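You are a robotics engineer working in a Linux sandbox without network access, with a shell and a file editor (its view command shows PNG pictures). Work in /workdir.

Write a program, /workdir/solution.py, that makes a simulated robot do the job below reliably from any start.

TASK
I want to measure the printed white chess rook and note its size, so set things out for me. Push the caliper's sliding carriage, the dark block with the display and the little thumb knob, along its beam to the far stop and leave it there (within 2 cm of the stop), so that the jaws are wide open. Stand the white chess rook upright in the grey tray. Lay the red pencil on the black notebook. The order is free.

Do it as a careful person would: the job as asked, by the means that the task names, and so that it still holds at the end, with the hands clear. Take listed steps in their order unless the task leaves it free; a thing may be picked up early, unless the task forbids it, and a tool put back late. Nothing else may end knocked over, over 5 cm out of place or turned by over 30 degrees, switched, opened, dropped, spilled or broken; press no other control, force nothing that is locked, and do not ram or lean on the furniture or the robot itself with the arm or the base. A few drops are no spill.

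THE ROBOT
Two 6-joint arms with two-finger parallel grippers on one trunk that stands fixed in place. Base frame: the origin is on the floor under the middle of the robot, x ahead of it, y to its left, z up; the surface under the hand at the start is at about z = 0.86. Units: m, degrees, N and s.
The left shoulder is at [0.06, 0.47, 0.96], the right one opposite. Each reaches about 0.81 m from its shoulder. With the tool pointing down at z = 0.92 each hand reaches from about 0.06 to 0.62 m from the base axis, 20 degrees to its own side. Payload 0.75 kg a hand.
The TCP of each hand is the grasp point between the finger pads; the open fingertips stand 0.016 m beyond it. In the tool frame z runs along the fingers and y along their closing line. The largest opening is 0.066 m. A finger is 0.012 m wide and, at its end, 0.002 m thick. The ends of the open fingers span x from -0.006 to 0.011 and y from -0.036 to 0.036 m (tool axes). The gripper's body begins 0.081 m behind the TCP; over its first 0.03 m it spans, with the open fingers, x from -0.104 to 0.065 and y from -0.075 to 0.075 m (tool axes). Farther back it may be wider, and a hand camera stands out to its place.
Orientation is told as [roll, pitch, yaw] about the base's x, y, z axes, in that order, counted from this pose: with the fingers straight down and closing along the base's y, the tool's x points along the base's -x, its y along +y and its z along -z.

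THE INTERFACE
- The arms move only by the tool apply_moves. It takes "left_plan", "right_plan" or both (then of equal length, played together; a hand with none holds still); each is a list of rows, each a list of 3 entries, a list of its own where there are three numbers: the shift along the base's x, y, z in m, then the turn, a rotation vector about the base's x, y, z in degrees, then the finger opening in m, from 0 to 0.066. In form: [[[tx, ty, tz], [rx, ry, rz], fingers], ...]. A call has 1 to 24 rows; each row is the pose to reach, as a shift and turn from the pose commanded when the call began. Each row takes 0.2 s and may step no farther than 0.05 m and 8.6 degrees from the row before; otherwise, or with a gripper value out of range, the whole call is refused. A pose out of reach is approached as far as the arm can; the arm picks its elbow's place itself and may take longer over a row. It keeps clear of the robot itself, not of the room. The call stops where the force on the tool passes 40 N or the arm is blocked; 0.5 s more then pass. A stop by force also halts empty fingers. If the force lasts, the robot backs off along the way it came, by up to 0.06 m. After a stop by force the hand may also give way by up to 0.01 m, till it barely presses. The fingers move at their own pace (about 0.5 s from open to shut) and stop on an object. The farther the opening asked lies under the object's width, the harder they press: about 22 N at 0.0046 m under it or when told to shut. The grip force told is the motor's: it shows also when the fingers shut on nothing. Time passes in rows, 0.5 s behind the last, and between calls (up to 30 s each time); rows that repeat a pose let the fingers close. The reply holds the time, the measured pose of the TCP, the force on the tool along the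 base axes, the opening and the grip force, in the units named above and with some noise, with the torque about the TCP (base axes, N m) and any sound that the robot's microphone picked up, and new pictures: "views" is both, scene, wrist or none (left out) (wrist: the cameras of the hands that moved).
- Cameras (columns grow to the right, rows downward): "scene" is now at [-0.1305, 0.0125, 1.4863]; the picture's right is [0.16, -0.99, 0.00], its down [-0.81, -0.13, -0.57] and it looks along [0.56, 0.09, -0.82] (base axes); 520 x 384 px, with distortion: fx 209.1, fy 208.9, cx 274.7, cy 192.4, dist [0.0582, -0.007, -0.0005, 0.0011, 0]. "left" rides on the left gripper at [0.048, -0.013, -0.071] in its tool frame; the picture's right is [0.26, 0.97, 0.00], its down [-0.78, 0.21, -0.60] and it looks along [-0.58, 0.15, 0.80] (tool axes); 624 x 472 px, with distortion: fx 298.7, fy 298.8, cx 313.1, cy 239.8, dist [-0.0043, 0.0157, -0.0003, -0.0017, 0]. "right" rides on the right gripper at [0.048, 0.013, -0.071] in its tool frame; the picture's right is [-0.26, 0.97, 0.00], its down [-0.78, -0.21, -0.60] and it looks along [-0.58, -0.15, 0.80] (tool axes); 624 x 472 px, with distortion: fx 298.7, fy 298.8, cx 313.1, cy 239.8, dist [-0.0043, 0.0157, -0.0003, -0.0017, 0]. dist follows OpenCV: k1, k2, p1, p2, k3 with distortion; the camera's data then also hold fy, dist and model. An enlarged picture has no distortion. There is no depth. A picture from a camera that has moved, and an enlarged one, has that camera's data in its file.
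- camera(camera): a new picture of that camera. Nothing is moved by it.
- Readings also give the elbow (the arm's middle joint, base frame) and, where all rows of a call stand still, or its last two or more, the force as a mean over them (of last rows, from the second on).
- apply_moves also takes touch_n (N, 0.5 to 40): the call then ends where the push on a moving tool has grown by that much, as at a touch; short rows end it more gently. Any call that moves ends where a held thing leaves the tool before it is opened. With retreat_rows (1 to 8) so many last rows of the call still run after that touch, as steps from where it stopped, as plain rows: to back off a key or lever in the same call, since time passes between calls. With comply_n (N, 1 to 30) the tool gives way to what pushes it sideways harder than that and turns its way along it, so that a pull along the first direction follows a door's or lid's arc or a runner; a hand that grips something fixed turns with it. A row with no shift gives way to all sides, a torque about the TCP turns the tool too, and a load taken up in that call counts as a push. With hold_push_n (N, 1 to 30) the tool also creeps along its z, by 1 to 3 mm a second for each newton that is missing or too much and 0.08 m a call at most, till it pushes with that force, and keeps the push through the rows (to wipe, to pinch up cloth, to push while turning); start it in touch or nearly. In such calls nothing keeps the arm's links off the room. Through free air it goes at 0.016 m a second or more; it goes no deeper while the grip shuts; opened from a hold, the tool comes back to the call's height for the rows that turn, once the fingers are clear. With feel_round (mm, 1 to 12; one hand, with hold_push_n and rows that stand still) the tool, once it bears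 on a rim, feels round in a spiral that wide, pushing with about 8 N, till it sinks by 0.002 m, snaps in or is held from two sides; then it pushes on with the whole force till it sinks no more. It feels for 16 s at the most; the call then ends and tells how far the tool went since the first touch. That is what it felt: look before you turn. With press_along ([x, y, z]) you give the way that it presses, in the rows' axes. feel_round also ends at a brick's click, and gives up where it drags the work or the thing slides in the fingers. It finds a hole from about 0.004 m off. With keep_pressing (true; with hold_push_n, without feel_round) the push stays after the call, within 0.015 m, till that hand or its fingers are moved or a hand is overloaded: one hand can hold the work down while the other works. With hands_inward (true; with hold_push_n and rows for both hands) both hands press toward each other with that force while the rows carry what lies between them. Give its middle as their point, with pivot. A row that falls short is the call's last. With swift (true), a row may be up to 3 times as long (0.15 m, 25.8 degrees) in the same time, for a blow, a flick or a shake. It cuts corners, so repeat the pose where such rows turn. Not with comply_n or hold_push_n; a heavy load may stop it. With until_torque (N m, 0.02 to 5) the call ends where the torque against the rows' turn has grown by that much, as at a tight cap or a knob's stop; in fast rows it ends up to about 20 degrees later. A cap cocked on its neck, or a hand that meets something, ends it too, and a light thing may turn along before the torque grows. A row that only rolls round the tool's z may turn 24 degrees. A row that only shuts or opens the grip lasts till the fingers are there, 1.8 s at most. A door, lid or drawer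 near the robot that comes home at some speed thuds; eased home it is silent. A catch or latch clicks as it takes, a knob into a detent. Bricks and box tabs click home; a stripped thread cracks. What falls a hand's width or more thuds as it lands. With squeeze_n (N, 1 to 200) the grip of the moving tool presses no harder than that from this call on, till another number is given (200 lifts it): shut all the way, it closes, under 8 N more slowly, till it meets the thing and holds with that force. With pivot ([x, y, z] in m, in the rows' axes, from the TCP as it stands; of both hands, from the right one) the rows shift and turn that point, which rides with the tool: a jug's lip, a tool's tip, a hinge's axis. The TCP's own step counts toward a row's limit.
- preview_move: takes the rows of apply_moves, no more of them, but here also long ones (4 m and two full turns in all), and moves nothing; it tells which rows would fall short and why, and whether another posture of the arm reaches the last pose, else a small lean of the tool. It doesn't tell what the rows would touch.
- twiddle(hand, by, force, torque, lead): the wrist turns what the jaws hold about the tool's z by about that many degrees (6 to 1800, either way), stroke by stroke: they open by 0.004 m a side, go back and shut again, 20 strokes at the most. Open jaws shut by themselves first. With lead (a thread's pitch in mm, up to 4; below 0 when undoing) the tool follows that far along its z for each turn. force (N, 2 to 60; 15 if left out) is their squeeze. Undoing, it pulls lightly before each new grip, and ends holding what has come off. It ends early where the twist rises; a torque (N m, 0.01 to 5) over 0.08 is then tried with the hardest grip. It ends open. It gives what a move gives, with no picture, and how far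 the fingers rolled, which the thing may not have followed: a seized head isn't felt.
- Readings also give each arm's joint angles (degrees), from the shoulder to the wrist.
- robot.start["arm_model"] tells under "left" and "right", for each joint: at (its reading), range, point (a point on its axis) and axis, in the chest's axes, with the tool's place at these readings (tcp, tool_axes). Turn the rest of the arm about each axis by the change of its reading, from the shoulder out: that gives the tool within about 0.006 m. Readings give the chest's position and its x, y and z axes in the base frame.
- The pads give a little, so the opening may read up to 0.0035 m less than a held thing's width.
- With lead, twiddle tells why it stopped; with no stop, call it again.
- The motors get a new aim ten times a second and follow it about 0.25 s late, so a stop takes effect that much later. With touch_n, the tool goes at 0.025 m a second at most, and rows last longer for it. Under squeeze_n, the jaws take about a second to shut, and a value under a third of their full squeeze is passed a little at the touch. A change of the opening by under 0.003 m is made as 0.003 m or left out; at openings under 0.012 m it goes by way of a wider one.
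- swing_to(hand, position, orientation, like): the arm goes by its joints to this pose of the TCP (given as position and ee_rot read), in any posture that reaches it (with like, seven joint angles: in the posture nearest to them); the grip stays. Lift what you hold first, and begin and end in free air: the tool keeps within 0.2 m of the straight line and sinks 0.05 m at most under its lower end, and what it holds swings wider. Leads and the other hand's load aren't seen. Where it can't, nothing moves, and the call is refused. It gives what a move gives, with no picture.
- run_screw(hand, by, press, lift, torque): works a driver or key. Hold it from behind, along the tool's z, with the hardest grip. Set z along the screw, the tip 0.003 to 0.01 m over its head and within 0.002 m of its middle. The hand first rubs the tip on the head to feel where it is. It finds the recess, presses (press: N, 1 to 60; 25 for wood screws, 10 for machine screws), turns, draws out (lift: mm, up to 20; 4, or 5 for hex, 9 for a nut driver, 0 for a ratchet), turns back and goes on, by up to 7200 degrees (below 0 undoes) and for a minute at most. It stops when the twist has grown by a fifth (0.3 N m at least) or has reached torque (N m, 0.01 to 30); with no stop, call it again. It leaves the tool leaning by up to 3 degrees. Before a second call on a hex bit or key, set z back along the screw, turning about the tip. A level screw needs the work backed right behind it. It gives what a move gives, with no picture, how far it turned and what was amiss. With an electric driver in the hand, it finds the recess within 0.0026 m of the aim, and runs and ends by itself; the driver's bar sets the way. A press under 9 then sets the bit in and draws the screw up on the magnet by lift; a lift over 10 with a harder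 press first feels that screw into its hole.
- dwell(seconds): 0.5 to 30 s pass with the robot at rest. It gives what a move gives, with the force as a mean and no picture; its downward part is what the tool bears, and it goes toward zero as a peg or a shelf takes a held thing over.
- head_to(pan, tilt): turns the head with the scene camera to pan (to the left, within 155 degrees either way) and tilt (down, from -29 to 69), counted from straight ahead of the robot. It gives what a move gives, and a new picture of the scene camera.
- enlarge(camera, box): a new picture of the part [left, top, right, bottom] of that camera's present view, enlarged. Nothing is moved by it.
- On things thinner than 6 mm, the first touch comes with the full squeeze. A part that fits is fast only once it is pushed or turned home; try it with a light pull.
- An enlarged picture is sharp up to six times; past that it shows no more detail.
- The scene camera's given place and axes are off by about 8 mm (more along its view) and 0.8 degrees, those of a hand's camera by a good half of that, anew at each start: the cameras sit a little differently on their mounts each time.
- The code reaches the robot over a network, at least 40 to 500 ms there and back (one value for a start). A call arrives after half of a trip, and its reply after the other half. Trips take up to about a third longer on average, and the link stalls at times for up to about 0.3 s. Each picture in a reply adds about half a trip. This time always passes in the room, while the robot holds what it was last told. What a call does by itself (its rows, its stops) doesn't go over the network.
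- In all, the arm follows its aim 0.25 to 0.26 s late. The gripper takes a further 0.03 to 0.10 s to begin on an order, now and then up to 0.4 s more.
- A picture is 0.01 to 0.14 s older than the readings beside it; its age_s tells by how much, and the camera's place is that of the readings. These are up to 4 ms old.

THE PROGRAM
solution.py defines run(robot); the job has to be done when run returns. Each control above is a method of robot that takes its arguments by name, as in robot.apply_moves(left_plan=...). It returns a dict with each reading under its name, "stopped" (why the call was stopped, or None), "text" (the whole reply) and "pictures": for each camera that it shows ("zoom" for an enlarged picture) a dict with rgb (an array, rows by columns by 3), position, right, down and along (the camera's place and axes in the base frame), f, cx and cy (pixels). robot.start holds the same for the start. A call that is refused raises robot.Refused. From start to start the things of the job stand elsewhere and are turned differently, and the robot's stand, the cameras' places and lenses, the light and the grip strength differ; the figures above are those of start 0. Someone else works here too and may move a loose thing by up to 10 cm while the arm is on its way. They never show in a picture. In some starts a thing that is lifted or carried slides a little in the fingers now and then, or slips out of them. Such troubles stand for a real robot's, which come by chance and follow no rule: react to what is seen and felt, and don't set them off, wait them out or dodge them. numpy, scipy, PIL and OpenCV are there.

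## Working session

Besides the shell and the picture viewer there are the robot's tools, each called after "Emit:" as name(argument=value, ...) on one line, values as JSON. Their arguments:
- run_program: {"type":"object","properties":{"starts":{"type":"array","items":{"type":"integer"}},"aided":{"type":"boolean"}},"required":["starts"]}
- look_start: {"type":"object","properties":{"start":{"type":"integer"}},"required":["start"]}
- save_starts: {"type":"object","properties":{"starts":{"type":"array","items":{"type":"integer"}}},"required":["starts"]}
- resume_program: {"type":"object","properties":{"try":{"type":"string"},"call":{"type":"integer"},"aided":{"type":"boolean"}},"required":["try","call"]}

Start 0 reads:
clock: 0.0
left_position: [0.2959, 0.194, 1.1231]
left_ee_rot: [0.4, 0.5, 0.0]
left_ft_force: [-0.4, -0.6, -0.6]
left_wrist_torque: [-0.01, -0.01, 0.02]
left_grip_width: 0.0661
left_grip_force: 0.0
left_joint angles: [49.4, 2.5, 0.0, 74.9, 0.1, 103.3, 49.3]
left_elbow: [0.107, 0.415, 1.257]
right_position: [0.2865, -0.0436, 1.0585]
right_ee_rot: [-0.6, 0.3, 0.1]
right_ft_force: [0.6, 1.4, 0.2]
right_wrist_torque: [0.0, -0.05, 0.0]
right_grip_width: 0.0661
right_grip_force: 0.0
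right_joint angles: [62.0, 27.5, 0.0, 51.1, 0.0, 102.2, 61.9]
right_elbow: [0.1499, -0.3011, 1.1992]
chest position: [0.0001, 0.0001, 0.96]
chest axes: [[1.0, 0.0004, 0.0], [-0.0004, 1.0, 0.0], [0.0, 0.0, 1.0]]
head pan, tilt: [9.3, 55.5]
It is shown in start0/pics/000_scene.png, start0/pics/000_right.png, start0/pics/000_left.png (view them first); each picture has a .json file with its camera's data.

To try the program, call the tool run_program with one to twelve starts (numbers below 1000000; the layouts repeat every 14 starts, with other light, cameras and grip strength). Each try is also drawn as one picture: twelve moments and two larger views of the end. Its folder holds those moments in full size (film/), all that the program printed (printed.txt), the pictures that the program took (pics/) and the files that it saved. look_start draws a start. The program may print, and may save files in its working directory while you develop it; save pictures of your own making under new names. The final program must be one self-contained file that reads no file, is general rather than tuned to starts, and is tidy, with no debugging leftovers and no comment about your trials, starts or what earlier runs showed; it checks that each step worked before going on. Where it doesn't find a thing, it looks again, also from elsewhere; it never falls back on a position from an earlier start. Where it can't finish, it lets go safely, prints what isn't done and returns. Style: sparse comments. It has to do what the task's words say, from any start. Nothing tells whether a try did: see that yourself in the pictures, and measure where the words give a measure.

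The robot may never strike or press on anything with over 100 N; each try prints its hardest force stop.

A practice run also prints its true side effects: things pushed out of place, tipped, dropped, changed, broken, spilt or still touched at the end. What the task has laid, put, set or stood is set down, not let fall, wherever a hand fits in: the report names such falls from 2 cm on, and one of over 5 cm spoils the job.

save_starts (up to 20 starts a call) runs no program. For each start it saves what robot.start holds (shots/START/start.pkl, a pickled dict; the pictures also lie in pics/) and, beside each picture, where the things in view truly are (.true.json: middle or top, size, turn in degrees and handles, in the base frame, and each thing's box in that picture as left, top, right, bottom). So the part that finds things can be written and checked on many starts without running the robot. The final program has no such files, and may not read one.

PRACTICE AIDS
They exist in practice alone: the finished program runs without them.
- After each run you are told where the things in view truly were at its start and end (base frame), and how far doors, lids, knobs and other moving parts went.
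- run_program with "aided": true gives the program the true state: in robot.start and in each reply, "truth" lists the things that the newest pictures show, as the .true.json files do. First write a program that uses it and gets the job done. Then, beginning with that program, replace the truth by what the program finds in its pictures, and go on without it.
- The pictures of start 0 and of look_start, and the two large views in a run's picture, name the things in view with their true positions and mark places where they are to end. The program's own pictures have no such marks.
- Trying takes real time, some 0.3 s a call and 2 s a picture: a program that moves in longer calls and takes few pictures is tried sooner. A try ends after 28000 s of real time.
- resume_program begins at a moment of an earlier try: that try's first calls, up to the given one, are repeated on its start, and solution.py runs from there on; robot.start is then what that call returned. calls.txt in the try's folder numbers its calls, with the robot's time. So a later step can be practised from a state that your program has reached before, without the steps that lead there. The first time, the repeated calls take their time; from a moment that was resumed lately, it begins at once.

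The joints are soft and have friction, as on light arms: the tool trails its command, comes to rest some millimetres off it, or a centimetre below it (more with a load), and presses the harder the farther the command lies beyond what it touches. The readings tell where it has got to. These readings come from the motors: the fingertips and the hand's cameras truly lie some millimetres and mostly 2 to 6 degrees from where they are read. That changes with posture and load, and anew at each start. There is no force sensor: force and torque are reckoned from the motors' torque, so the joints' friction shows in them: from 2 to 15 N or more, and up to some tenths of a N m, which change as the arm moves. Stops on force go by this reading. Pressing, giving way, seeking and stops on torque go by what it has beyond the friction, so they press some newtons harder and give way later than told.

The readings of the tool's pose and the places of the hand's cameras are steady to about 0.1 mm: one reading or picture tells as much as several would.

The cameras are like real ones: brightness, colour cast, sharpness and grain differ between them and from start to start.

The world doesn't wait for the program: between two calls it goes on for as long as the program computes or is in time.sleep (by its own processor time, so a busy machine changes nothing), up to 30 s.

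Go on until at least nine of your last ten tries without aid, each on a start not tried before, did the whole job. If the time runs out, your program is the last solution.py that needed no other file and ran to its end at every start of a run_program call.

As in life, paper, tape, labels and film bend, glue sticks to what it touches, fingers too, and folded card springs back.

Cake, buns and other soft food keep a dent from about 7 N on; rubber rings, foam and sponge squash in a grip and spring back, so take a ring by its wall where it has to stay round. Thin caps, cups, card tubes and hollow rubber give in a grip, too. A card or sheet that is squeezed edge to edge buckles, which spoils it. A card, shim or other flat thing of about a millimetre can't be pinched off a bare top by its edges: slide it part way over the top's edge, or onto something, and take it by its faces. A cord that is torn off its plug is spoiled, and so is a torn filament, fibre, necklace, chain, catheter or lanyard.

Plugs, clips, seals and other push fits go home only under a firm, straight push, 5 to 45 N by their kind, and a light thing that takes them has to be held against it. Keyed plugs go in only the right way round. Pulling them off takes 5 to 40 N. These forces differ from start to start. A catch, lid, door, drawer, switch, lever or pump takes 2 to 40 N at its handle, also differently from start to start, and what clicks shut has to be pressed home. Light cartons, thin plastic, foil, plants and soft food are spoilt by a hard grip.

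```bash
cd /workdir; ls -laR . | head -50; cat start0/pics/*.json; nproc; free -g; python3 -c "import numpy, scipy, cv2, PIL; print(numpy.__version__, scipy.__version__, cv2.__version__, PIL.__version__)"; pip list 2>/dev/null
```

```text
.:
total 16
drwxr-xr-x  4 agent agent 4096 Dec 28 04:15 .
drwxr-xr-x 22 root  root  4096 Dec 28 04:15 ..
drwxr-xr-x  2 agent agent 4096 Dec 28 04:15 pics
drwxr-xr-x  3 agent agent 4096 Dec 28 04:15 start0

./pics:
total 8
drwxr-xr-x 2 agent agent 4096 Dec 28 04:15 .
drwxr-xr-x 4 agent agent 4096 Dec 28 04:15 ..

./start0:
total 12
drwxr-xr-x 3 agent agent 4096 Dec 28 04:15 .
drwxr-xr-x 4 agent agent 4096 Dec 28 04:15 ..
drwxr-xr-x 2 agent agent 4096 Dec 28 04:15 pics

./start0/pics:
total 1168
drwxr-xr-x 2 agent agent   4096 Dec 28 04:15 .
drwxr-xr-x 3 agent agent   4096 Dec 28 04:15 ..
-rw-r--r-- 1 agent agent    277 Jan  1  1970 000_left.json
-rw-r--r-- 1 agent agent 405215 Jan  1  1970 000_left.png
-rw-r--r-- 1 agent agent    276 Jan  1  1970 000_right.json
-rw-r--r-- 1 agent agent 444688 Jan  1  1970 000_right.png
-rw-r--r-- 1 agent agent    277 Jan  1  1970 000_scene.json
-rw-r--r-- 1 agent agent 322901 Jan  1  1970 000_scene.png
{"position": [0.2479, 0.1805, 1.195], "right": [-0.2562, 0.9666, 0.0076], "down": [0.7795, 0.2019, 0.5929], "along": [0.5716, 0.1579, -0.8052], "f": 298.7, "cx": 313.1, "cy": 239.8, "fy": 298.8, "dist": [-0.0043, 0.0157, -0.0003, -0.0017, 0], "model": "radial", "age_s": 0.047}{"position": [0.2381, -0.03, 1.1292], "right": [0.2542, 0.9671, -0.012], "down": [0.7783, -0.1973, 0.596], "along": [0.574, -0.1608, -0.8029], "f": 298.7, "cx": 313.1, "cy": 239.8, "fy": 298.8, "dist": [-0.0043, 0.0157, -0.0003, -0.0017, 0], "model": "radial", "age_s": 0.045}{"position": [-0.1305, 0.0125, 1.4863], "right": [0.1619, -0.9868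, 0.0], "down": [-0.8134, -0.1334, -0.5662], "along": [0.5588, 0.0917, -0.8242], "f": 209.1, "cx": 274.7, "cy": 192.4, "fy": 208.9, "dist": [0.0582, -0.007, -0.0005, 0.0011, 0], "model": "radial", "age_s": 0.047}2
               total        used        free      shared  buff/cache   available
Mem:               3           0           3           0           0           3
Swap:              0           0           0
2.3.5 1.16.1 4.12.0 12.3.0
```

View /workdir/start0/pics/000_scene.png

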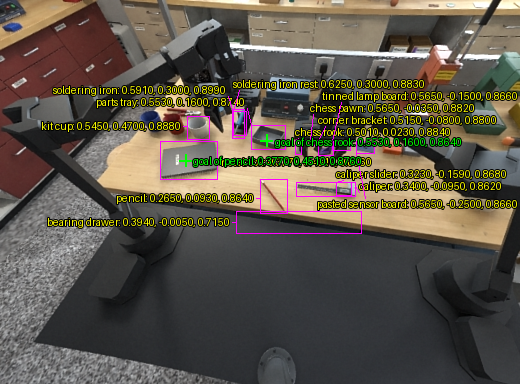

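View /workdir/start0/pics/000_right.png

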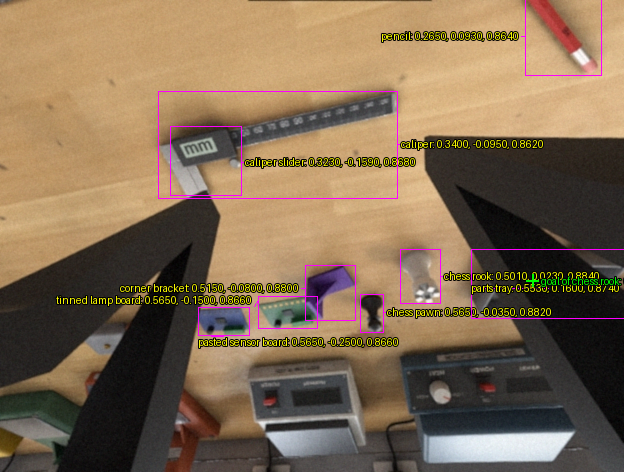

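View /workdir/start0/pics/000_left.png

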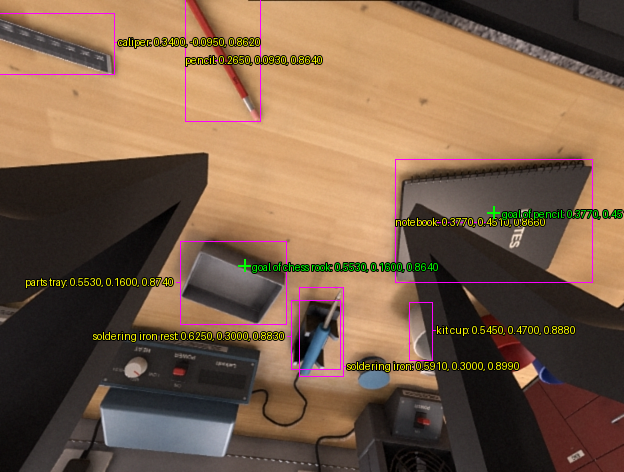

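Emit:
save_starts(starts=[0,1,2,3,4,5,6,7,8,9,10,11,12,13,14,15,16,17,18,19])

```text
shots/0: start.pkl, pics/000_scene.true.json, pics/000_right.true.json, pics/000_left.true.json
shots/1: start.pkl, pics/000_scene.true.json, pics/000_right.true.json, pics/000_left.true.json
shots/2: start.pkl, pics/000_scene.true.json, pics/000_right.true.json, pics/000_left.true.json
shots/3: start.pkl, pics/000_scene.true.json, pics/000_right.true.json, pics/000_left.true.json
shots/4: start.pkl, pics/000_scene.true.json, pics/000_right.true.json, pics/000_left.true.json
shots/5: start.pkl, pics/000_scene.true.json, pics/000_right.true.json, pics/000_left.true.json
shots/6: start.pkl, pics/000_scene.true.json, pics/000_right.true.json, pics/000_left.true.json
shots/7: start.pkl, pics/000_scene.true.json, pics/000_right.true.json, pics/000_left.true.json
shots/8: start.pkl, pics/000_scene.true.json, pics/000_right.true.json, pics/000_left.true.json
shots/9: start.pkl, pics/000_scene.true.json, pics/000_right.true.json, pics/000_left.true.json
shots/10: start.pkl, pics/000_scene.true.json, pics/000_right.true.json, pics/000_left.true.json
shots/11: start.pkl, pics/000_scene.true.json, pics/000_right.true.json, pics/000_left.true.json
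shots/12: start.pkl, pics/000_scene.true.json, pics/000_right.true.json, pics/000_left.true.json
shots/13: start.pkl, pics/000_scene.true.json, pics/000_right.true.json, pics/000_left.true.json
shots/14: start.pkl, pics/000_scene.true.json, pics/000_right.true.json, pics/000_left.true.json
shots/15: start.pkl, pics/000_scene.true.json, pics/000_right.true.json, pics/000_left.true.json
shots/16: start.pkl, pics/000_scene.true.json, pics/000_right.true.json, pics/000_left.true.json
shots/17: start.pkl, pics/000_scene.true.json, pics/000_right.true.json, pics/000_left.true.json
shots/18: start.pkl, pics/000_scene.true.json, pics/000_right.true.json, pics/000_left.true.json
shots/19: start.pkl, pics/000_scene.true.json, pics/000_right.true.json, pics/000_left.true.json
```

```bash
cd /workdir; ls -R shots/0; cat shots/0/pics/000_scene.true.json; echo; python3 -c "
import pickle
d=pickle.load(open('shots/0/start.pkl','rb'))
for k,v in d.items():
    if k=='pictures':
        for c,p in v.items():
            print(c,{a:(b.shape if hasattr(b,'shape') and a=='rgb' else b) for a,b in p.items()})
    else: print(k,':',v)
"
```

```text
shots/0:
pics
start.pkl

shots/0/pics:
000_left.json
000_left.png
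000_left.true.json
000_right.json
000_right.png
000_right.true.json
000_scene.json
000_scene.png
000_scene.true.json
{"time_s": 0.0, "things": [{"name": "caliper slider", "centre": [0.323, -0.159, 0.868], "handles": [[0.32, -0.145, 0.869]], "moves": "slides", "axis": [0.0, 1.0, 0.0], "now": 0.0, "shut_open": [0.0, 0.12], "box": [336, 182, 351, 195]}, {"name": "chess rook", "centre": [0.501, 0.023, 0.884], "size": [0.034, 0.034, 0.048], "yaw": 158.0, "tilt": 0, "foot_top_z": [0.86, 0.908], "box": [295, 140, 301, 154]}, {"name": "parts tray", "top": [0.553, 0.16, 0.864], "size": [0.114, 0.084], "yaw": 76.0}, {"name": "pencil", "centre": [0.265, 0.093, 0.864], "size": [0.172, 0.008, 0.008], "yaw": -137.0, "tilt": 0, "foot_top_z": [0.86, 0.868], "box": [260, 179, 287, 213]}, {"name": "notebook", "centre": [0.377, 0.451, 0.866], "size": [0.155, 0.21, 0.013], "yaw": 22.0, "tilt": 0, "foot_top_z": [0.86, 0.873], "box": [160, 141, 217, 179]}, {"name": "caliper", "centre": [0.34, -0.095, 0.862], "size": [0.21, 0.056, 0.004], "yaw": 90.0, "tilt": 0, "foot_top_z": [0.86, 0.864], "box": [296, 182, 355, 196]}, {"name": "corner bracket", "centre": [0.515, -0.08, 0.88], "size": [0.05, 0.036, 0.04], "yaw": 106.0, "tilt": 0, "foot_top_z": [0.86, 0.9], "box": [318, 141, 333, 155]}, {"name": "chess pawn", "centre": [0.565, -0.035, 0.882], "size": [0.03, 0.03, 0.045], "yaw": -55.0, "tilt": 0, "foot_top_z": [0.86, 0.905], "box": [310, 140, 317, 145]}, {"name": "tinned lamp board", "centre": [0.565, -0.15, 0.866], "size": [0.07, 0.05, 0.013], "yaw": -86.0, "tilt": 0, "foot_top_z": [0.86, 0.873], "box": [332, 141, 350, 150]}, {"name": "bearing drawer", "centre": [0.394, -0.005, 0.715], "handles": [[0.198, -0.005, 0.75]], "moves": "slides", "axis": [-1.0, 0.0, 0.0], "now": 0.0, "shut_open": [0.0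, 0.336], "box": [236, 211, 361, 233]}, {"name": "parts tray", "centre": [0.553, 0.16, 0.874], "size": [0.12, 0.09, 0.028], "yaw": 76.0, "tilt": 0, "foot_top_z": [0.86, 0.888], "box": [251, 125, 285, 149]}, {"name": "pasted sensor board", "centre": [0.565, -0.25, 0.866], "size": [0.07, 0.05, 0.013], "yaw": -96.0, "tilt": 0, "foot_top_z": [0.86, 0.873], "box": [356, 141, 374, 153]}, {"name": "soldering iron", "centre": [0.591, 0.3, 0.899], "size": [0.018, 0.188, 0.018], "yaw": -90.0, "tilt": 0, "foot_top_z": [0.89, 0.908], "box": [232, 109, 244, 138]}, {"name": "soldering iron rest", "centre": [0.625, 0.3, 0.883], "size": [0.05, 0.12, 0.046], "yaw": -90.0, "tilt": 0, "foot_top_z": [0.86, 0.906], "box": [233, 111, 246, 135]}, {"name": "kit cup", "centre": [0.545, 0.47, 0.888], "size": [0.084, 0.084, 0.055], "yaw": 90.0, "tilt": 0, "foot_top_z": [0.86, 0.915], "box": [187, 116, 209, 139]}]}
stopped : None
text : clock: 0.0
left_position: [0.2959, 0.194, 1.1231]
left_ee_rot: [0.4, 0.5, 0.0]
left_ft_force: [-0.4, -0.6, -0.6]
left_wrist_torque: [-0.01, -0.01, 0.02]
left_grip_width: 0.0661
left_grip_force: 0.0
left_joint angles: [49.4, 2.5, 0.0, 74.9, 0.1, 103.3, 49.3]
left_elbow: [0.107, 0.415, 1.257]
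right_position: [0.2865, -0.0436, 1.0585]
right_ee_rot: [-0.6, 0.3, 0.1]
right_ft_force: [0.6, 1.4, 0.2]
right_wrist_torque: [0.0, -0.05, 0.0]
right_grip_width: 0.0661
right_grip_force: 0.0
right_joint angles: [62.0, 27.5, 0.0, 51.1, 0.0, 102.2, 61.9]
right_elbow: [0.1499, -0.3011, 1.1992]
chest position: [0.0001, 0.0001, 0.96]
chest axes: [[1.0, 0.0004, 0.0], [-0.0004, 1.0, 0.0], [0.0, 0.0, 1.0]]
head pan, tilt: [9.3, 55.5]
clock : 0.0
left_position : [0.2959, 0.194, 1.1231]
left_ee_rot : [0.4, 0.5, 0.0]
left_ft_force : [-0.4, -0.6, -0.6]
left_wrist_torque : [-0.01, -0.01, 0.02]
left_grip_width : 0.0661
left_grip_force : 0.0
left_joint angles : [49.4, 2.5, 0.0, 74.9, 0.1, 103.3, 49.3]
left_elbow : [0.107, 0.415, 1.257]
right_position : [0.2865, -0.0436, 1.0585]
right_ee_rot : [-0.6, 0.3, 0.1]
right_ft_force : [0.6, 1.4, 0.2]
right_wrist_torque : [0.0, -0.05, 0.0]
right_grip_width : 0.0661
right_grip_force : 0.0
right_joint angles : [62.0, 27.5, 0.0, 51.1, 0.0, 102.2, 61.9]
right_elbow : [0.1499, -0.3011, 1.1992]
chest position : [0.0001, 0.0001, 0.96]
chest axes : [[1.0, 0.0004, 0.0], [-0.0004, 1.0, 0.0], [0.0, 0.0, 1.0]]
head pan, tilt : [9.3, 55.5]
scene {'position': array([-0.1305,  0.0125,  1.4863]), 'right': array([ 0.1619, -0.9868,  0.    ]), 'down': array([-0.8134, -0.1334, -0.5662]), 'along': array([ 0.5588,  0.0917, -0.8242]), 'f': 209.1, 'cx': 274.7, 'cy': 192.4, 'fy': 208.9, 'dist': array([ 0.0582, -0.007 , -0.0005,  0.0011,  0.    ]), 'model': 'radial', 'age_s': 0.047, 'rgb': (384, 520, 3)}
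right {'position': array([ 0.2381, -0.03  ,  1.1292]), 'right': array([ 0.2542,  0.9671, -0.012 ]), 'down': array([ 0.7783, -0.1973,  0.596 ]), 'along': array([ 0.574 , -0.1608, -0.8029]), 'f': 298.7, 'cx': 313.1, 'cy': 239.8, 'fy': 298.8, 'dist': array([-0.0043,  0.0157, -0.0003, -0.0017,  0.    ]), 'model': 'radial', 'age_s': 0.045, 'rgb': (472, 624, 3)}
left {'position': array([0.2479, 0.1805, 1.195 ]), 'right': array([-0.2562,  0.9666,  0.0076]), 'down': array([0.7795, 0.2019, 0.5929]), 'along': array([ 0.5716,  0.1579, -0.8052]), 'f': 298.7, 'cx': 313.1, 'cy': 239.8, 'fy': 298.8, 'dist': array([-0.0043,  0.0157, -0.0003, -0.0017,  0.    ]), 'model': 'radial', 'age_s': 0.047, 'rgb': (472, 624, 3)}
arm_model : {'left': {'at': [49.4, 2.5, 0.0, 74.85, 0.13, 103.28, 49.33], 'range': [[-175.0, 175.0], [-104.0, 70.0], [0.0, 0.0], [2.0, 178.0], [-175.0, 175.0], [-105.0, 126.0], [-175.0, 175.0]], 'point': [[0.06, 0.47, -0.048], [0.06, 0.47, 0.0], [0.06, 0.47, 0.0], [0.1072, 0.4149, 0.2971], [0.2342, 0.2667, 0.3409], [0.2977, 0.1926, 0.3628], [0.2968, 0.1934, 0.2581]], 'axis': [[0.0, 0.0, -1.0], [0.7592, 0.6508, 0.0], [0.0, 0.0, 0.0], [0.7592, 0.6508, 0.0], [-0.635, 0.7408, -0.219], [0.7596, 0.6504, -0.0023], [0.0089, -0.0069, 0.9999]], 'slides': [False, False, False, False, False, False, False], 'tcp': [0.296, 0.194, 0.1631], 'tool_axes': [[-1.0, 0.0009, 0.0081], [0.0009, 1.0, 0.0069], [-0.0081, 0.0069, -0.9999]]}, 'right': {'at': [62.0, 27.48, 0.0, 51.07, 0.03, 102.16, 61.9], 'range': [[-175.0, 175.0], [-104.0, 70.0], [0.0, 0.0], [2.0, 178.0], [-175.0, 175.0], [-105.0, 126.0], [-175.0, 175.0]], 'point': [[0.06, -0.47, -0.0481], [0.06, -0.47, 0.0], [0.06, -0.47, 0.0], [0.1498, -0.3011, 0.2387], [0.2418, -0.128, 0.2784], [0.2878, -0.0415, 0.2982], [0.2871, -0.0426, 0.1935]],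 'axis': [[0.0, 0.0, 1.0], [-0.883, 0.4694, 0.0], [0.0, 0.0, 0.0], [-0.883, 0.4694, 0.0], [0.4601, 0.8654, 0.1985], [-0.883, 0.4693, 0.0004], [-0.0062, -0.0107, -0.9999]], 'slides': [False, False, False, False, False, False, False], 'tcp': [0.2866, -0.0436, 0.0985], 'tool_axes': [[-1.0, -0.001, 0.0054], [-0.0011, 0.9999, -0.0107], [-0.0054, -0.0107, -0.9999]]}}
```

```bash
cd /workdir; python3 -c "
import json,pickle,glob
for s in range(20):
    T={}
    for c in ['scene','left','right']:
        for t in json.load(open(f'shots/{s}/pics/000_{c}.true.json'))['things']:
            T.setdefault(t['name']+('_top' if 'top' in t else ''),t)
    d=pickle.load(open(f'shots/{s}/start.pkl','rb'))
    print('==',s,d['left_position'],d['right_position'],d['head pan, tilt'],d['pictures']['scene']['position'],d['pictures']['scene']['f'],d['pictures']['left']['f'],d['chest position'])
    for k,t in T.items():
        if s<14 or k in ('caliper','chess rook'):
            print('   ',k,t.get('centre',t.get('top')),t.get('size'),t.get('yaw'),t.get('tilt',''),t.get('handles',''),t.get('axis',''),t.get('now',''),t.get('shut_open',''))
" > layouts.txt; grep -E '==|caliper|rook|pencil|notebook|tray' layouts.txt
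```

```text
== 0 [0.2959, 0.194, 1.1231] [0.2865, -0.0436, 1.0585] [9.3, 55.5] [-0.1305  0.0125  1.4863] 209.1 298.7 [0.0001, 0.0001, 0.96]
    caliper slider [0.323, -0.159, 0.868] None None  [[0.32, -0.145, 0.869]] [0.0, 1.0, 0.0] 0.0 [0.0, 0.12]
    chess rook [0.501, 0.023, 0.884] [0.034, 0.034, 0.048] 158.0 0    
    parts tray_top [0.553, 0.16, 0.864] [0.114, 0.084] 76.0     
    pencil [0.265, 0.093, 0.864] [0.172, 0.008, 0.008] -137.0 0    
    notebook [0.377, 0.451, 0.866] [0.155, 0.21, 0.013] 22.0 0    
    caliper [0.34, -0.095, 0.862] [0.21, 0.056, 0.004] 90.0 0    
    parts tray [0.553, 0.16, 0.874] [0.12, 0.09, 0.028] 76.0 0    
== 1 [0.3845, 0.2937, 1.0596] [0.2778, -0.0827, 1.0591] [10.3, 57.7] [-0.1334  0.0133  1.4834] 217.8 298.7 [-0.0, -0.0, 0.9601]
    caliper slider [0.323, -0.209, 0.868] None None  [[0.32, -0.195, 0.869]] [0.0, 1.0, 0.0] 0.0 [0.0, 0.12]
    chess rook [0.545, -0.023, 0.884] [0.034, 0.034, 0.048] 47.0 0    
    parts tray_top [0.49, 0.173, 0.864] [0.114, 0.084] 1.0     
    pencil [0.34, 0.063, 0.864] [0.172, 0.008, 0.008] -68.0 0    
    notebook [0.341, 0.45, 0.866] [0.155, 0.21, 0.013] -140.0 0    
    caliper [0.34, -0.145, 0.862] [0.21, 0.056, 0.004] 90.0 0    
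    parts tray [0.49, 0.173, 0.874] [0.12, 0.09, 0.028] 1.0 0    
== 2 [0.2678, 0.1127, 1.0962] [0.3151, -0.1624, 1.0873] [-1.1, 51.9] [-0.1253 -0.0016  1.4914] 253.0 298.7 [-0.0, -0.0001, 0.96]
    caliper slider [0.373, -0.259, 0.868] None None  [[0.37, -0.245, 0.869]] [0.0, 1.0, 0.0] 0.0 [0.0, 0.12]
    chess rook [0.519, -0.071, 0.884] [0.034, 0.034, 0.048] -147.0 0    
    parts tray_top [0.636, 0.074, 0.864] [0.114, 0.084] 158.0     
    pencil [0.429, 0.05, 0.864] [0.172, 0.008, 0.008] 76.0 0    
    notebook [0.408, 0.282, 0.866] [0.155, 0.21, 0.013] 114.0 0    
    caliper [0.39, -0.195, 0.862] [0.21, 0.056, 0.004] 90.0 0    
    parts tray [0.636, 0.074, 0.874] [0.12, 0.09, 0.028] 158.0 0    
== 3 [0.3524, 0.2258, 1.0594] [0.2843, -0.0559, 1.0576] [12.8, 44.5] [-0.12    0.0197  1.5024] 263.8 298.7 [-0.0, -0.0, 0.9599]
    caliper slider [0.323, -0.209, 0.868] None None  [[0.32, -0.195, 0.869]] [0.0, 1.0, 0.0] 0.0 [0.0, 0.12]
    chess rook [0.441, 0.013, 0.884] [0.034, 0.034, 0.048] -116.0 0    
    parts tray_top [0.502, 0.135, 0.864] [0.114, 0.084] 109.0     
    pencil [0.248, 0.061, 0.864] [0.172, 0.008, 0.008] -105.0 0    
    notebook [0.358, 0.422, 0.866] [0.155, 0.21, 0.013] -4.0 0    
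    caliper [0.34, -0.145, 0.862] [0.21, 0.056, 0.004] 90.0 0    
    parts tray [0.502, 0.135, 0.874] [0.12, 0.09, 0.028] 109.0 0    
== 4 [0.3145, 0.1635, 1.0903] [0.2799, -0.0759, 1.0582] [17.5, 52.2] [-0.1295  0.0243  1.4909] 260.2 298.7 [-0.0002, -0.0001, 0.9599]
    caliper slider [0.323, -0.209, 0.868] None None  [[0.32, -0.195, 0.869]] [0.0, 1.0, 0.0] 0.0 [0.0, 0.12]
    chess rook [0.457, -0.068, 0.884] [0.034, 0.034, 0.048] 163.0 0    
    parts tray_top [0.434, 0.061, 0.864] [0.114, 0.084] -106.0     
    pencil [0.439, 0.184, 0.864] [0.172, 0.008, 0.008] 170.0 0    
    notebook [0.384, 0.457, 0.866] [0.155, 0.21, 0.013] 4.0 0    
    caliper [0.34, -0.145, 0.862] [0.21, 0.056, 0.004] 90.0 0    
    parts tray [0.434, 0.061, 0.874] [0.12, 0.09, 0.028] -106.0 0    
== 5 [0.3417, 0.241, 1.0596] [0.2847, -0.0546, 1.0576] [9.6, 58.0] [-0.1335  0.0124  1.4831] 234.8 298.7 [-0.0, 0.0001, 0.9599]
    caliper slider [0.323, -0.209, 0.868] None None  [[0.32, -0.195, 0.869]] [0.0, 1.0, 0.0] 0.0 [0.0, 0.12]
    chess rook [0.407, -0.031, 0.884] [0.034, 0.034, 0.048] -48.0 0    
    parts tray_top [0.582, 0.075, 0.864] [0.114, 0.084] -99.0     
    pencil [0.423, 0.145, 0.864] [0.172, 0.008, 0.008] -63.0 0    
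    notebook [0.379, 0.492, 0.866] [0.155, 0.21, 0.013] 176.0 0    
    caliper [0.34, -0.145, 0.862] [0.21, 0.056, 0.004] 90.0 0    
    parts tray [0.582, 0.075, 0.874] [0.12, 0.09, 0.028] -99.0 0    
== 6 [0.3065, 0.178, 1.1004] [0.2869, -0.042, 1.0578] [14.4, 59.2] [-0.1364  0.0181  1.4815] 255.9 298.7 [0.0, 0.0002, 0.9598]
    caliper slider [0.323, -0.159, 0.868] None None  [[0.32, -0.145, 0.869]] [0.0, 1.0, 0.0] 0.0 [0.0, 0.12]
    chess rook [0.434, -0.019, 0.884] [0.034, 0.034, 0.048] -172.0 0    
    parts tray_top [0.46, 0.059, 0.864] [0.114, 0.084] 0.0     
    pencil [0.39, 0.168, 0.864] [0.172, 0.008, 0.008] -16.0 0    
    notebook [0.332, 0.362, 0.866] [0.155, 0.21, 0.013] -66.0 0    
    caliper [0.34, -0.095, 0.862] [0.21, 0.056, 0.004] 90.0 0    
    parts tray [0.46, 0.059, 0.874] [0.12, 0.09, 0.028] 0.0 0    
== 7 [0.3774, 0.3142, 1.0598] [0.2796, -0.0782, 1.0583] [7.7, 46.8] [-0.119   0.012   1.4969] 273.4 298.7 [-0.0, 0.0, 0.96]
    caliper slider [0.323, -0.209, 0.868] None None  [[0.32, -0.195, 0.869]] [0.0, 1.0, 0.0] 0.0 [0.0, 0.12]
    chess rook [0.448, 0.082, 0.884] [0.034, 0.034, 0.048] -80.0 0    
    parts tray_top [0.59, 0.1, 0.864] [0.114, 0.084] -179.0     
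    pencil [0.436, 0.175, 0.864] [0.172, 0.008, 0.008] -172.0 0    
    notebook [0.363, 0.409, 0.866] [0.155, 0.21, 0.013] 90.0 0    
    caliper [0.34, -0.145, 0.862] [0.21, 0.056, 0.004] 90.0 0    
    parts tray [0.59, 0.1, 0.874] [0.12, 0.09, 0.028] -179.0 0    
== 8 [0.2773, 0.0856, 1.0587] [0.388, -0.243, 1.0594] [4.8, 49.3] [-0.1228  0.007   1.4951] 207.9 298.7 [0.0002, 0.0001, 0.96]
    caliper slider [0.323, -0.309, 0.868] None None  [[0.32, -0.295, 0.869]] [0.0, 1.0, 0.0] 0.0 [0.0, 0.12]
    chess rook [0.457, -0.238, 0.884] [0.034, 0.034, 0.048] 104.0 0    
    parts tray_top [0.594, 0.004, 0.864] [0.114, 0.084] -44.0     
    pencil [0.439, 0.011, 0.864] [0.172, 0.008, 0.008] 113.0 0    
    notebook [0.34, 0.382, 0.866] [0.155, 0.21, 0.013] -135.0 0    
    caliper [0.34, -0.245, 0.862] [0.21, 0.056, 0.004] 90.0 0    
    parts tray [0.594, 0.004, 0.874] [0.12, 0.09, 0.028] -44.0 0    
== 9 [0.3475, 0.2331, 1.0602] [0.2837, -0.0607, 1.0967] [11.6, 43.5] [-0.1188  0.0182  1.504 ] 254.6 298.7 [-0.0001, 0.0002, 0.96]
    caliper slider [0.323, -0.209, 0.868] None None  [[0.32, -0.195, 0.869]] [0.0, 1.0, 0.0] 0.0 [0.0, 0.12]
    chess rook [0.48, -0.058, 0.884] [0.034, 0.034, 0.048] 166.0 0    
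    parts tray_top [0.565, 0.121, 0.864] [0.114, 0.084] 86.0     
    pencil [0.301, 0.112, 0.864] [0.172, 0.008, 0.008] 74.0 0    
    notebook [0.319, 0.328, 0.866] [0.155, 0.21, 0.013] 105.0 0    
    caliper [0.34, -0.145, 0.862] [0.21, 0.056, 0.004] 90.0 0    
    parts tray [0.565, 0.121, 0.874] [0.12, 0.09, 0.028] 86.0 0    
== 10 [0.2794, 0.2171, 1.1587] [0.2758, -0.0886, 1.0589] [15.3, 44.1] [-0.1206  0.0237  1.503 ] 218.0 298.7 [-0.0001, -0.0, 0.9601]
    caliper slider [0.323, -0.209, 0.868] None None  [[0.32, -0.195, 0.869]] [0.0, 1.0, 0.0] 0.0 [0.0, 0.12]
    chess rook [0.434, -0.096, 0.884] [0.034, 0.034, 0.048] -104.0 0    
    parts tray_top [0.502, 0.113, 0.864] [0.114, 0.084] -66.0     
    pencil [0.276, 0.206, 0.864] [0.172, 0.008, 0.008] -160.0 0    
    notebook [0.353, 0.401, 0.866] [0.155, 0.21, 0.013] -50.0 0    
    caliper [0.34, -0.145, 0.862] [0.21, 0.056, 0.004] 90.0 0    
    parts tray [0.502, 0.113, 0.874] [0.12, 0.09, 0.028] -66.0 0    
== 11 [0.4041, 0.3407, 1.0591] [0.2852, -0.0519, 1.0865] [18.9, 45.1] [-0.1231  0.0287  1.5015] 237.7 298.7 [0.0001, 0.0001, 0.96]
    caliper slider [0.323, -0.159, 0.868] None None  [[0.32, -0.145, 0.869]] [0.0, 1.0, 0.0] 0.0 [0.0, 0.12]
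    chess rook [0.418, 0.08, 0.884] [0.034, 0.034, 0.048] 30.0 0    
    parts tray_top [0.596, 0.196, 0.864] [0.114, 0.084] -168.0     
    pencil [0.3, 0.125, 0.864] [0.172, 0.008, 0.008] 21.0 0    
    notebook [0.302, 0.375, 0.866] [0.155, 0.21, 0.013] 50.0 0    
    caliper [0.34, -0.095, 0.862] [0.21, 0.056, 0.004] 90.0 0    
    parts tray [0.596, 0.196, 0.874] [0.12, 0.09, 0.028] -168.0 0    
== 12 [0.3174, 0.1568, 1.0586] [0.2753, -0.0908, 1.0584] [19.6, 57.4] [-0.1361  0.0252  1.4838] 190.4 298.7 [0.0002, 0.0001, 0.96]
    caliper slider [0.323, -0.209, 0.868] None None  [[0.32, -0.195, 0.869]] [0.0, 1.0, 0.0] 0.0 [0.0, 0.12]
    chess rook [0.403, -0.036, 0.884] [0.034, 0.034, 0.048] 162.0 0    
    parts tray_top [0.561, 0.02, 0.864] [0.114, 0.084] -1.0     
    pencil [0.301, 0.158, 0.864] [0.172, 0.008, 0.008] 20.0 0    
    notebook [0.274, 0.361, 0.866] [0.155, 0.21, 0.013] 166.0 0    
    caliper [0.34, -0.145, 0.862] [0.21, 0.056, 0.004] 90.0 0    
    parts tray [0.561, 0.02, 0.874] [0.12, 0.09, 0.028] -1.0 0    
== 13 [0.3133, 0.1666, 1.0592] [0.279, -0.0787, 1.0589] [11.6, 48.6] [-0.1235  0.0171  1.4961] 208.9 298.7 [0.0, -0.0002, 0.9599]
    caliper slider [0.323, -0.209, 0.868] None None  [[0.32, -0.195, 0.869]] [0.0, 1.0, 0.0] 0.0 [0.0, 0.12]
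    chess rook [0.534, -0.009, 0.884] [0.034, 0.034, 0.048] 137.0 0    
    parts tray_top [0.629, 0.144, 0.864] [0.114, 0.084] 88.0     
    pencil [0.263, 0.072, 0.864] [0.172, 0.008, 0.008] 85.0 0    
    notebook [0.377, 0.368, 0.866] [0.155, 0.21, 0.013] -86.0 0    
    caliper [0.34, -0.145, 0.862] [0.21, 0.056, 0.004] 90.0 0    
    parts tray [0.629, 0.144, 0.874] [0.12, 0.09, 0.028] 88.0 0    
== 14 [0.4068, 0.2818, 1.0591] [0.288, -0.0343, 1.0587] [24.4, 53.1] [-0.1339  0.0332  1.4896] 200.1 298.7 [0.0, -0.0001, 0.9601]
    chess rook [0.501, 0.023, 0.884] [0.034, 0.034, 0.048] 158.0 0    
    caliper [0.34, -0.095, 0.862] [0.21, 0.056, 0.004] 90.0 0    
== 15 [0.3474, 0.2331, 1.0594] [0.2834, -0.0632, 1.0585] [16.0, 46.1] [-0.1227  0.0242  1.5   ] 237.7 298.7 [0.0, -0.0001, 0.96]
    chess rook [0.545, -0.023, 0.884] [0.034, 0.034, 0.048] 47.0 0    
    caliper [0.34, -0.145, 0.862] [0.21, 0.056, 0.004] 90.0 0    
== 16 [0.2724, 0.1011, 1.1093] [0.3123, -0.1683, 1.1168] [-4.4, 55.8] [-0.1301 -0.006   1.4858] 226.8 298.7 [-0.0, -0.0, 0.9601]
    chess rook [0.519, -0.071, 0.884] [0.034, 0.034, 0.048] -147.0 0    
    caliper [0.39, -0.195, 0.862] [0.21, 0.056, 0.004] 90.0 0    
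== 17 [0.301, 0.1875, 1.107] [0.2805, -0.0734, 1.0581] [9.5, 44.2] [-0.1188  0.0148  1.5029] 257.2 298.7 [-0.0, -0.0001, 0.96]
    chess rook [0.441, 0.013, 0.884] [0.034, 0.034, 0.048] -116.0 0    
    caliper [0.34, -0.145, 0.862] [0.21, 0.056, 0.004] 90.0 0    
== 18 [0.3127, 0.1675, 1.0979] [0.2781, -0.0822, 1.0583] [6.3, 40.5] [-0.1144  0.0101  1.5084] 206.2 298.7 [-0.0, 0.0, 0.96]
    chess rook [0.457, -0.068, 0.884] [0.034, 0.034, 0.048] 163.0 0    
    caliper [0.34, -0.145, 0.862] [0.21, 0.056, 0.004] 90.0 0    
== 19 [0.2893, 0.2048, 1.1428] [0.2845, -0.055, 1.0575] [24.5, 51.1] [-0.1319  0.0342  1.4926] 193.9 298.7 [-0.0, -0.0001, 0.9601]
    chess rook [0.407, -0.031, 0.884] [0.034, 0.034, 0.048] -48.0 0    
    caliper [0.34, -0.145, 0.862] [0.21, 0.056, 0.004] 90.0 0    
```

```bash
cd /workdir; mkdir -p v; python3 -c "
import cv2,numpy as np
for k in range(2):
    ims=[cv2.imread(f'shots/{s}/pics/000_scene.png') for s in range(k*9,k*9+9)]
    ims=[cv2.resize(i,(624,461)) for i in ims]
    cv2.imwrite(f'v/scenes{k}.png',np.vstack([np.hstack(ims[r*3:r*3+3]) for r in range(3)]))
"
```

```text
(no output)
```

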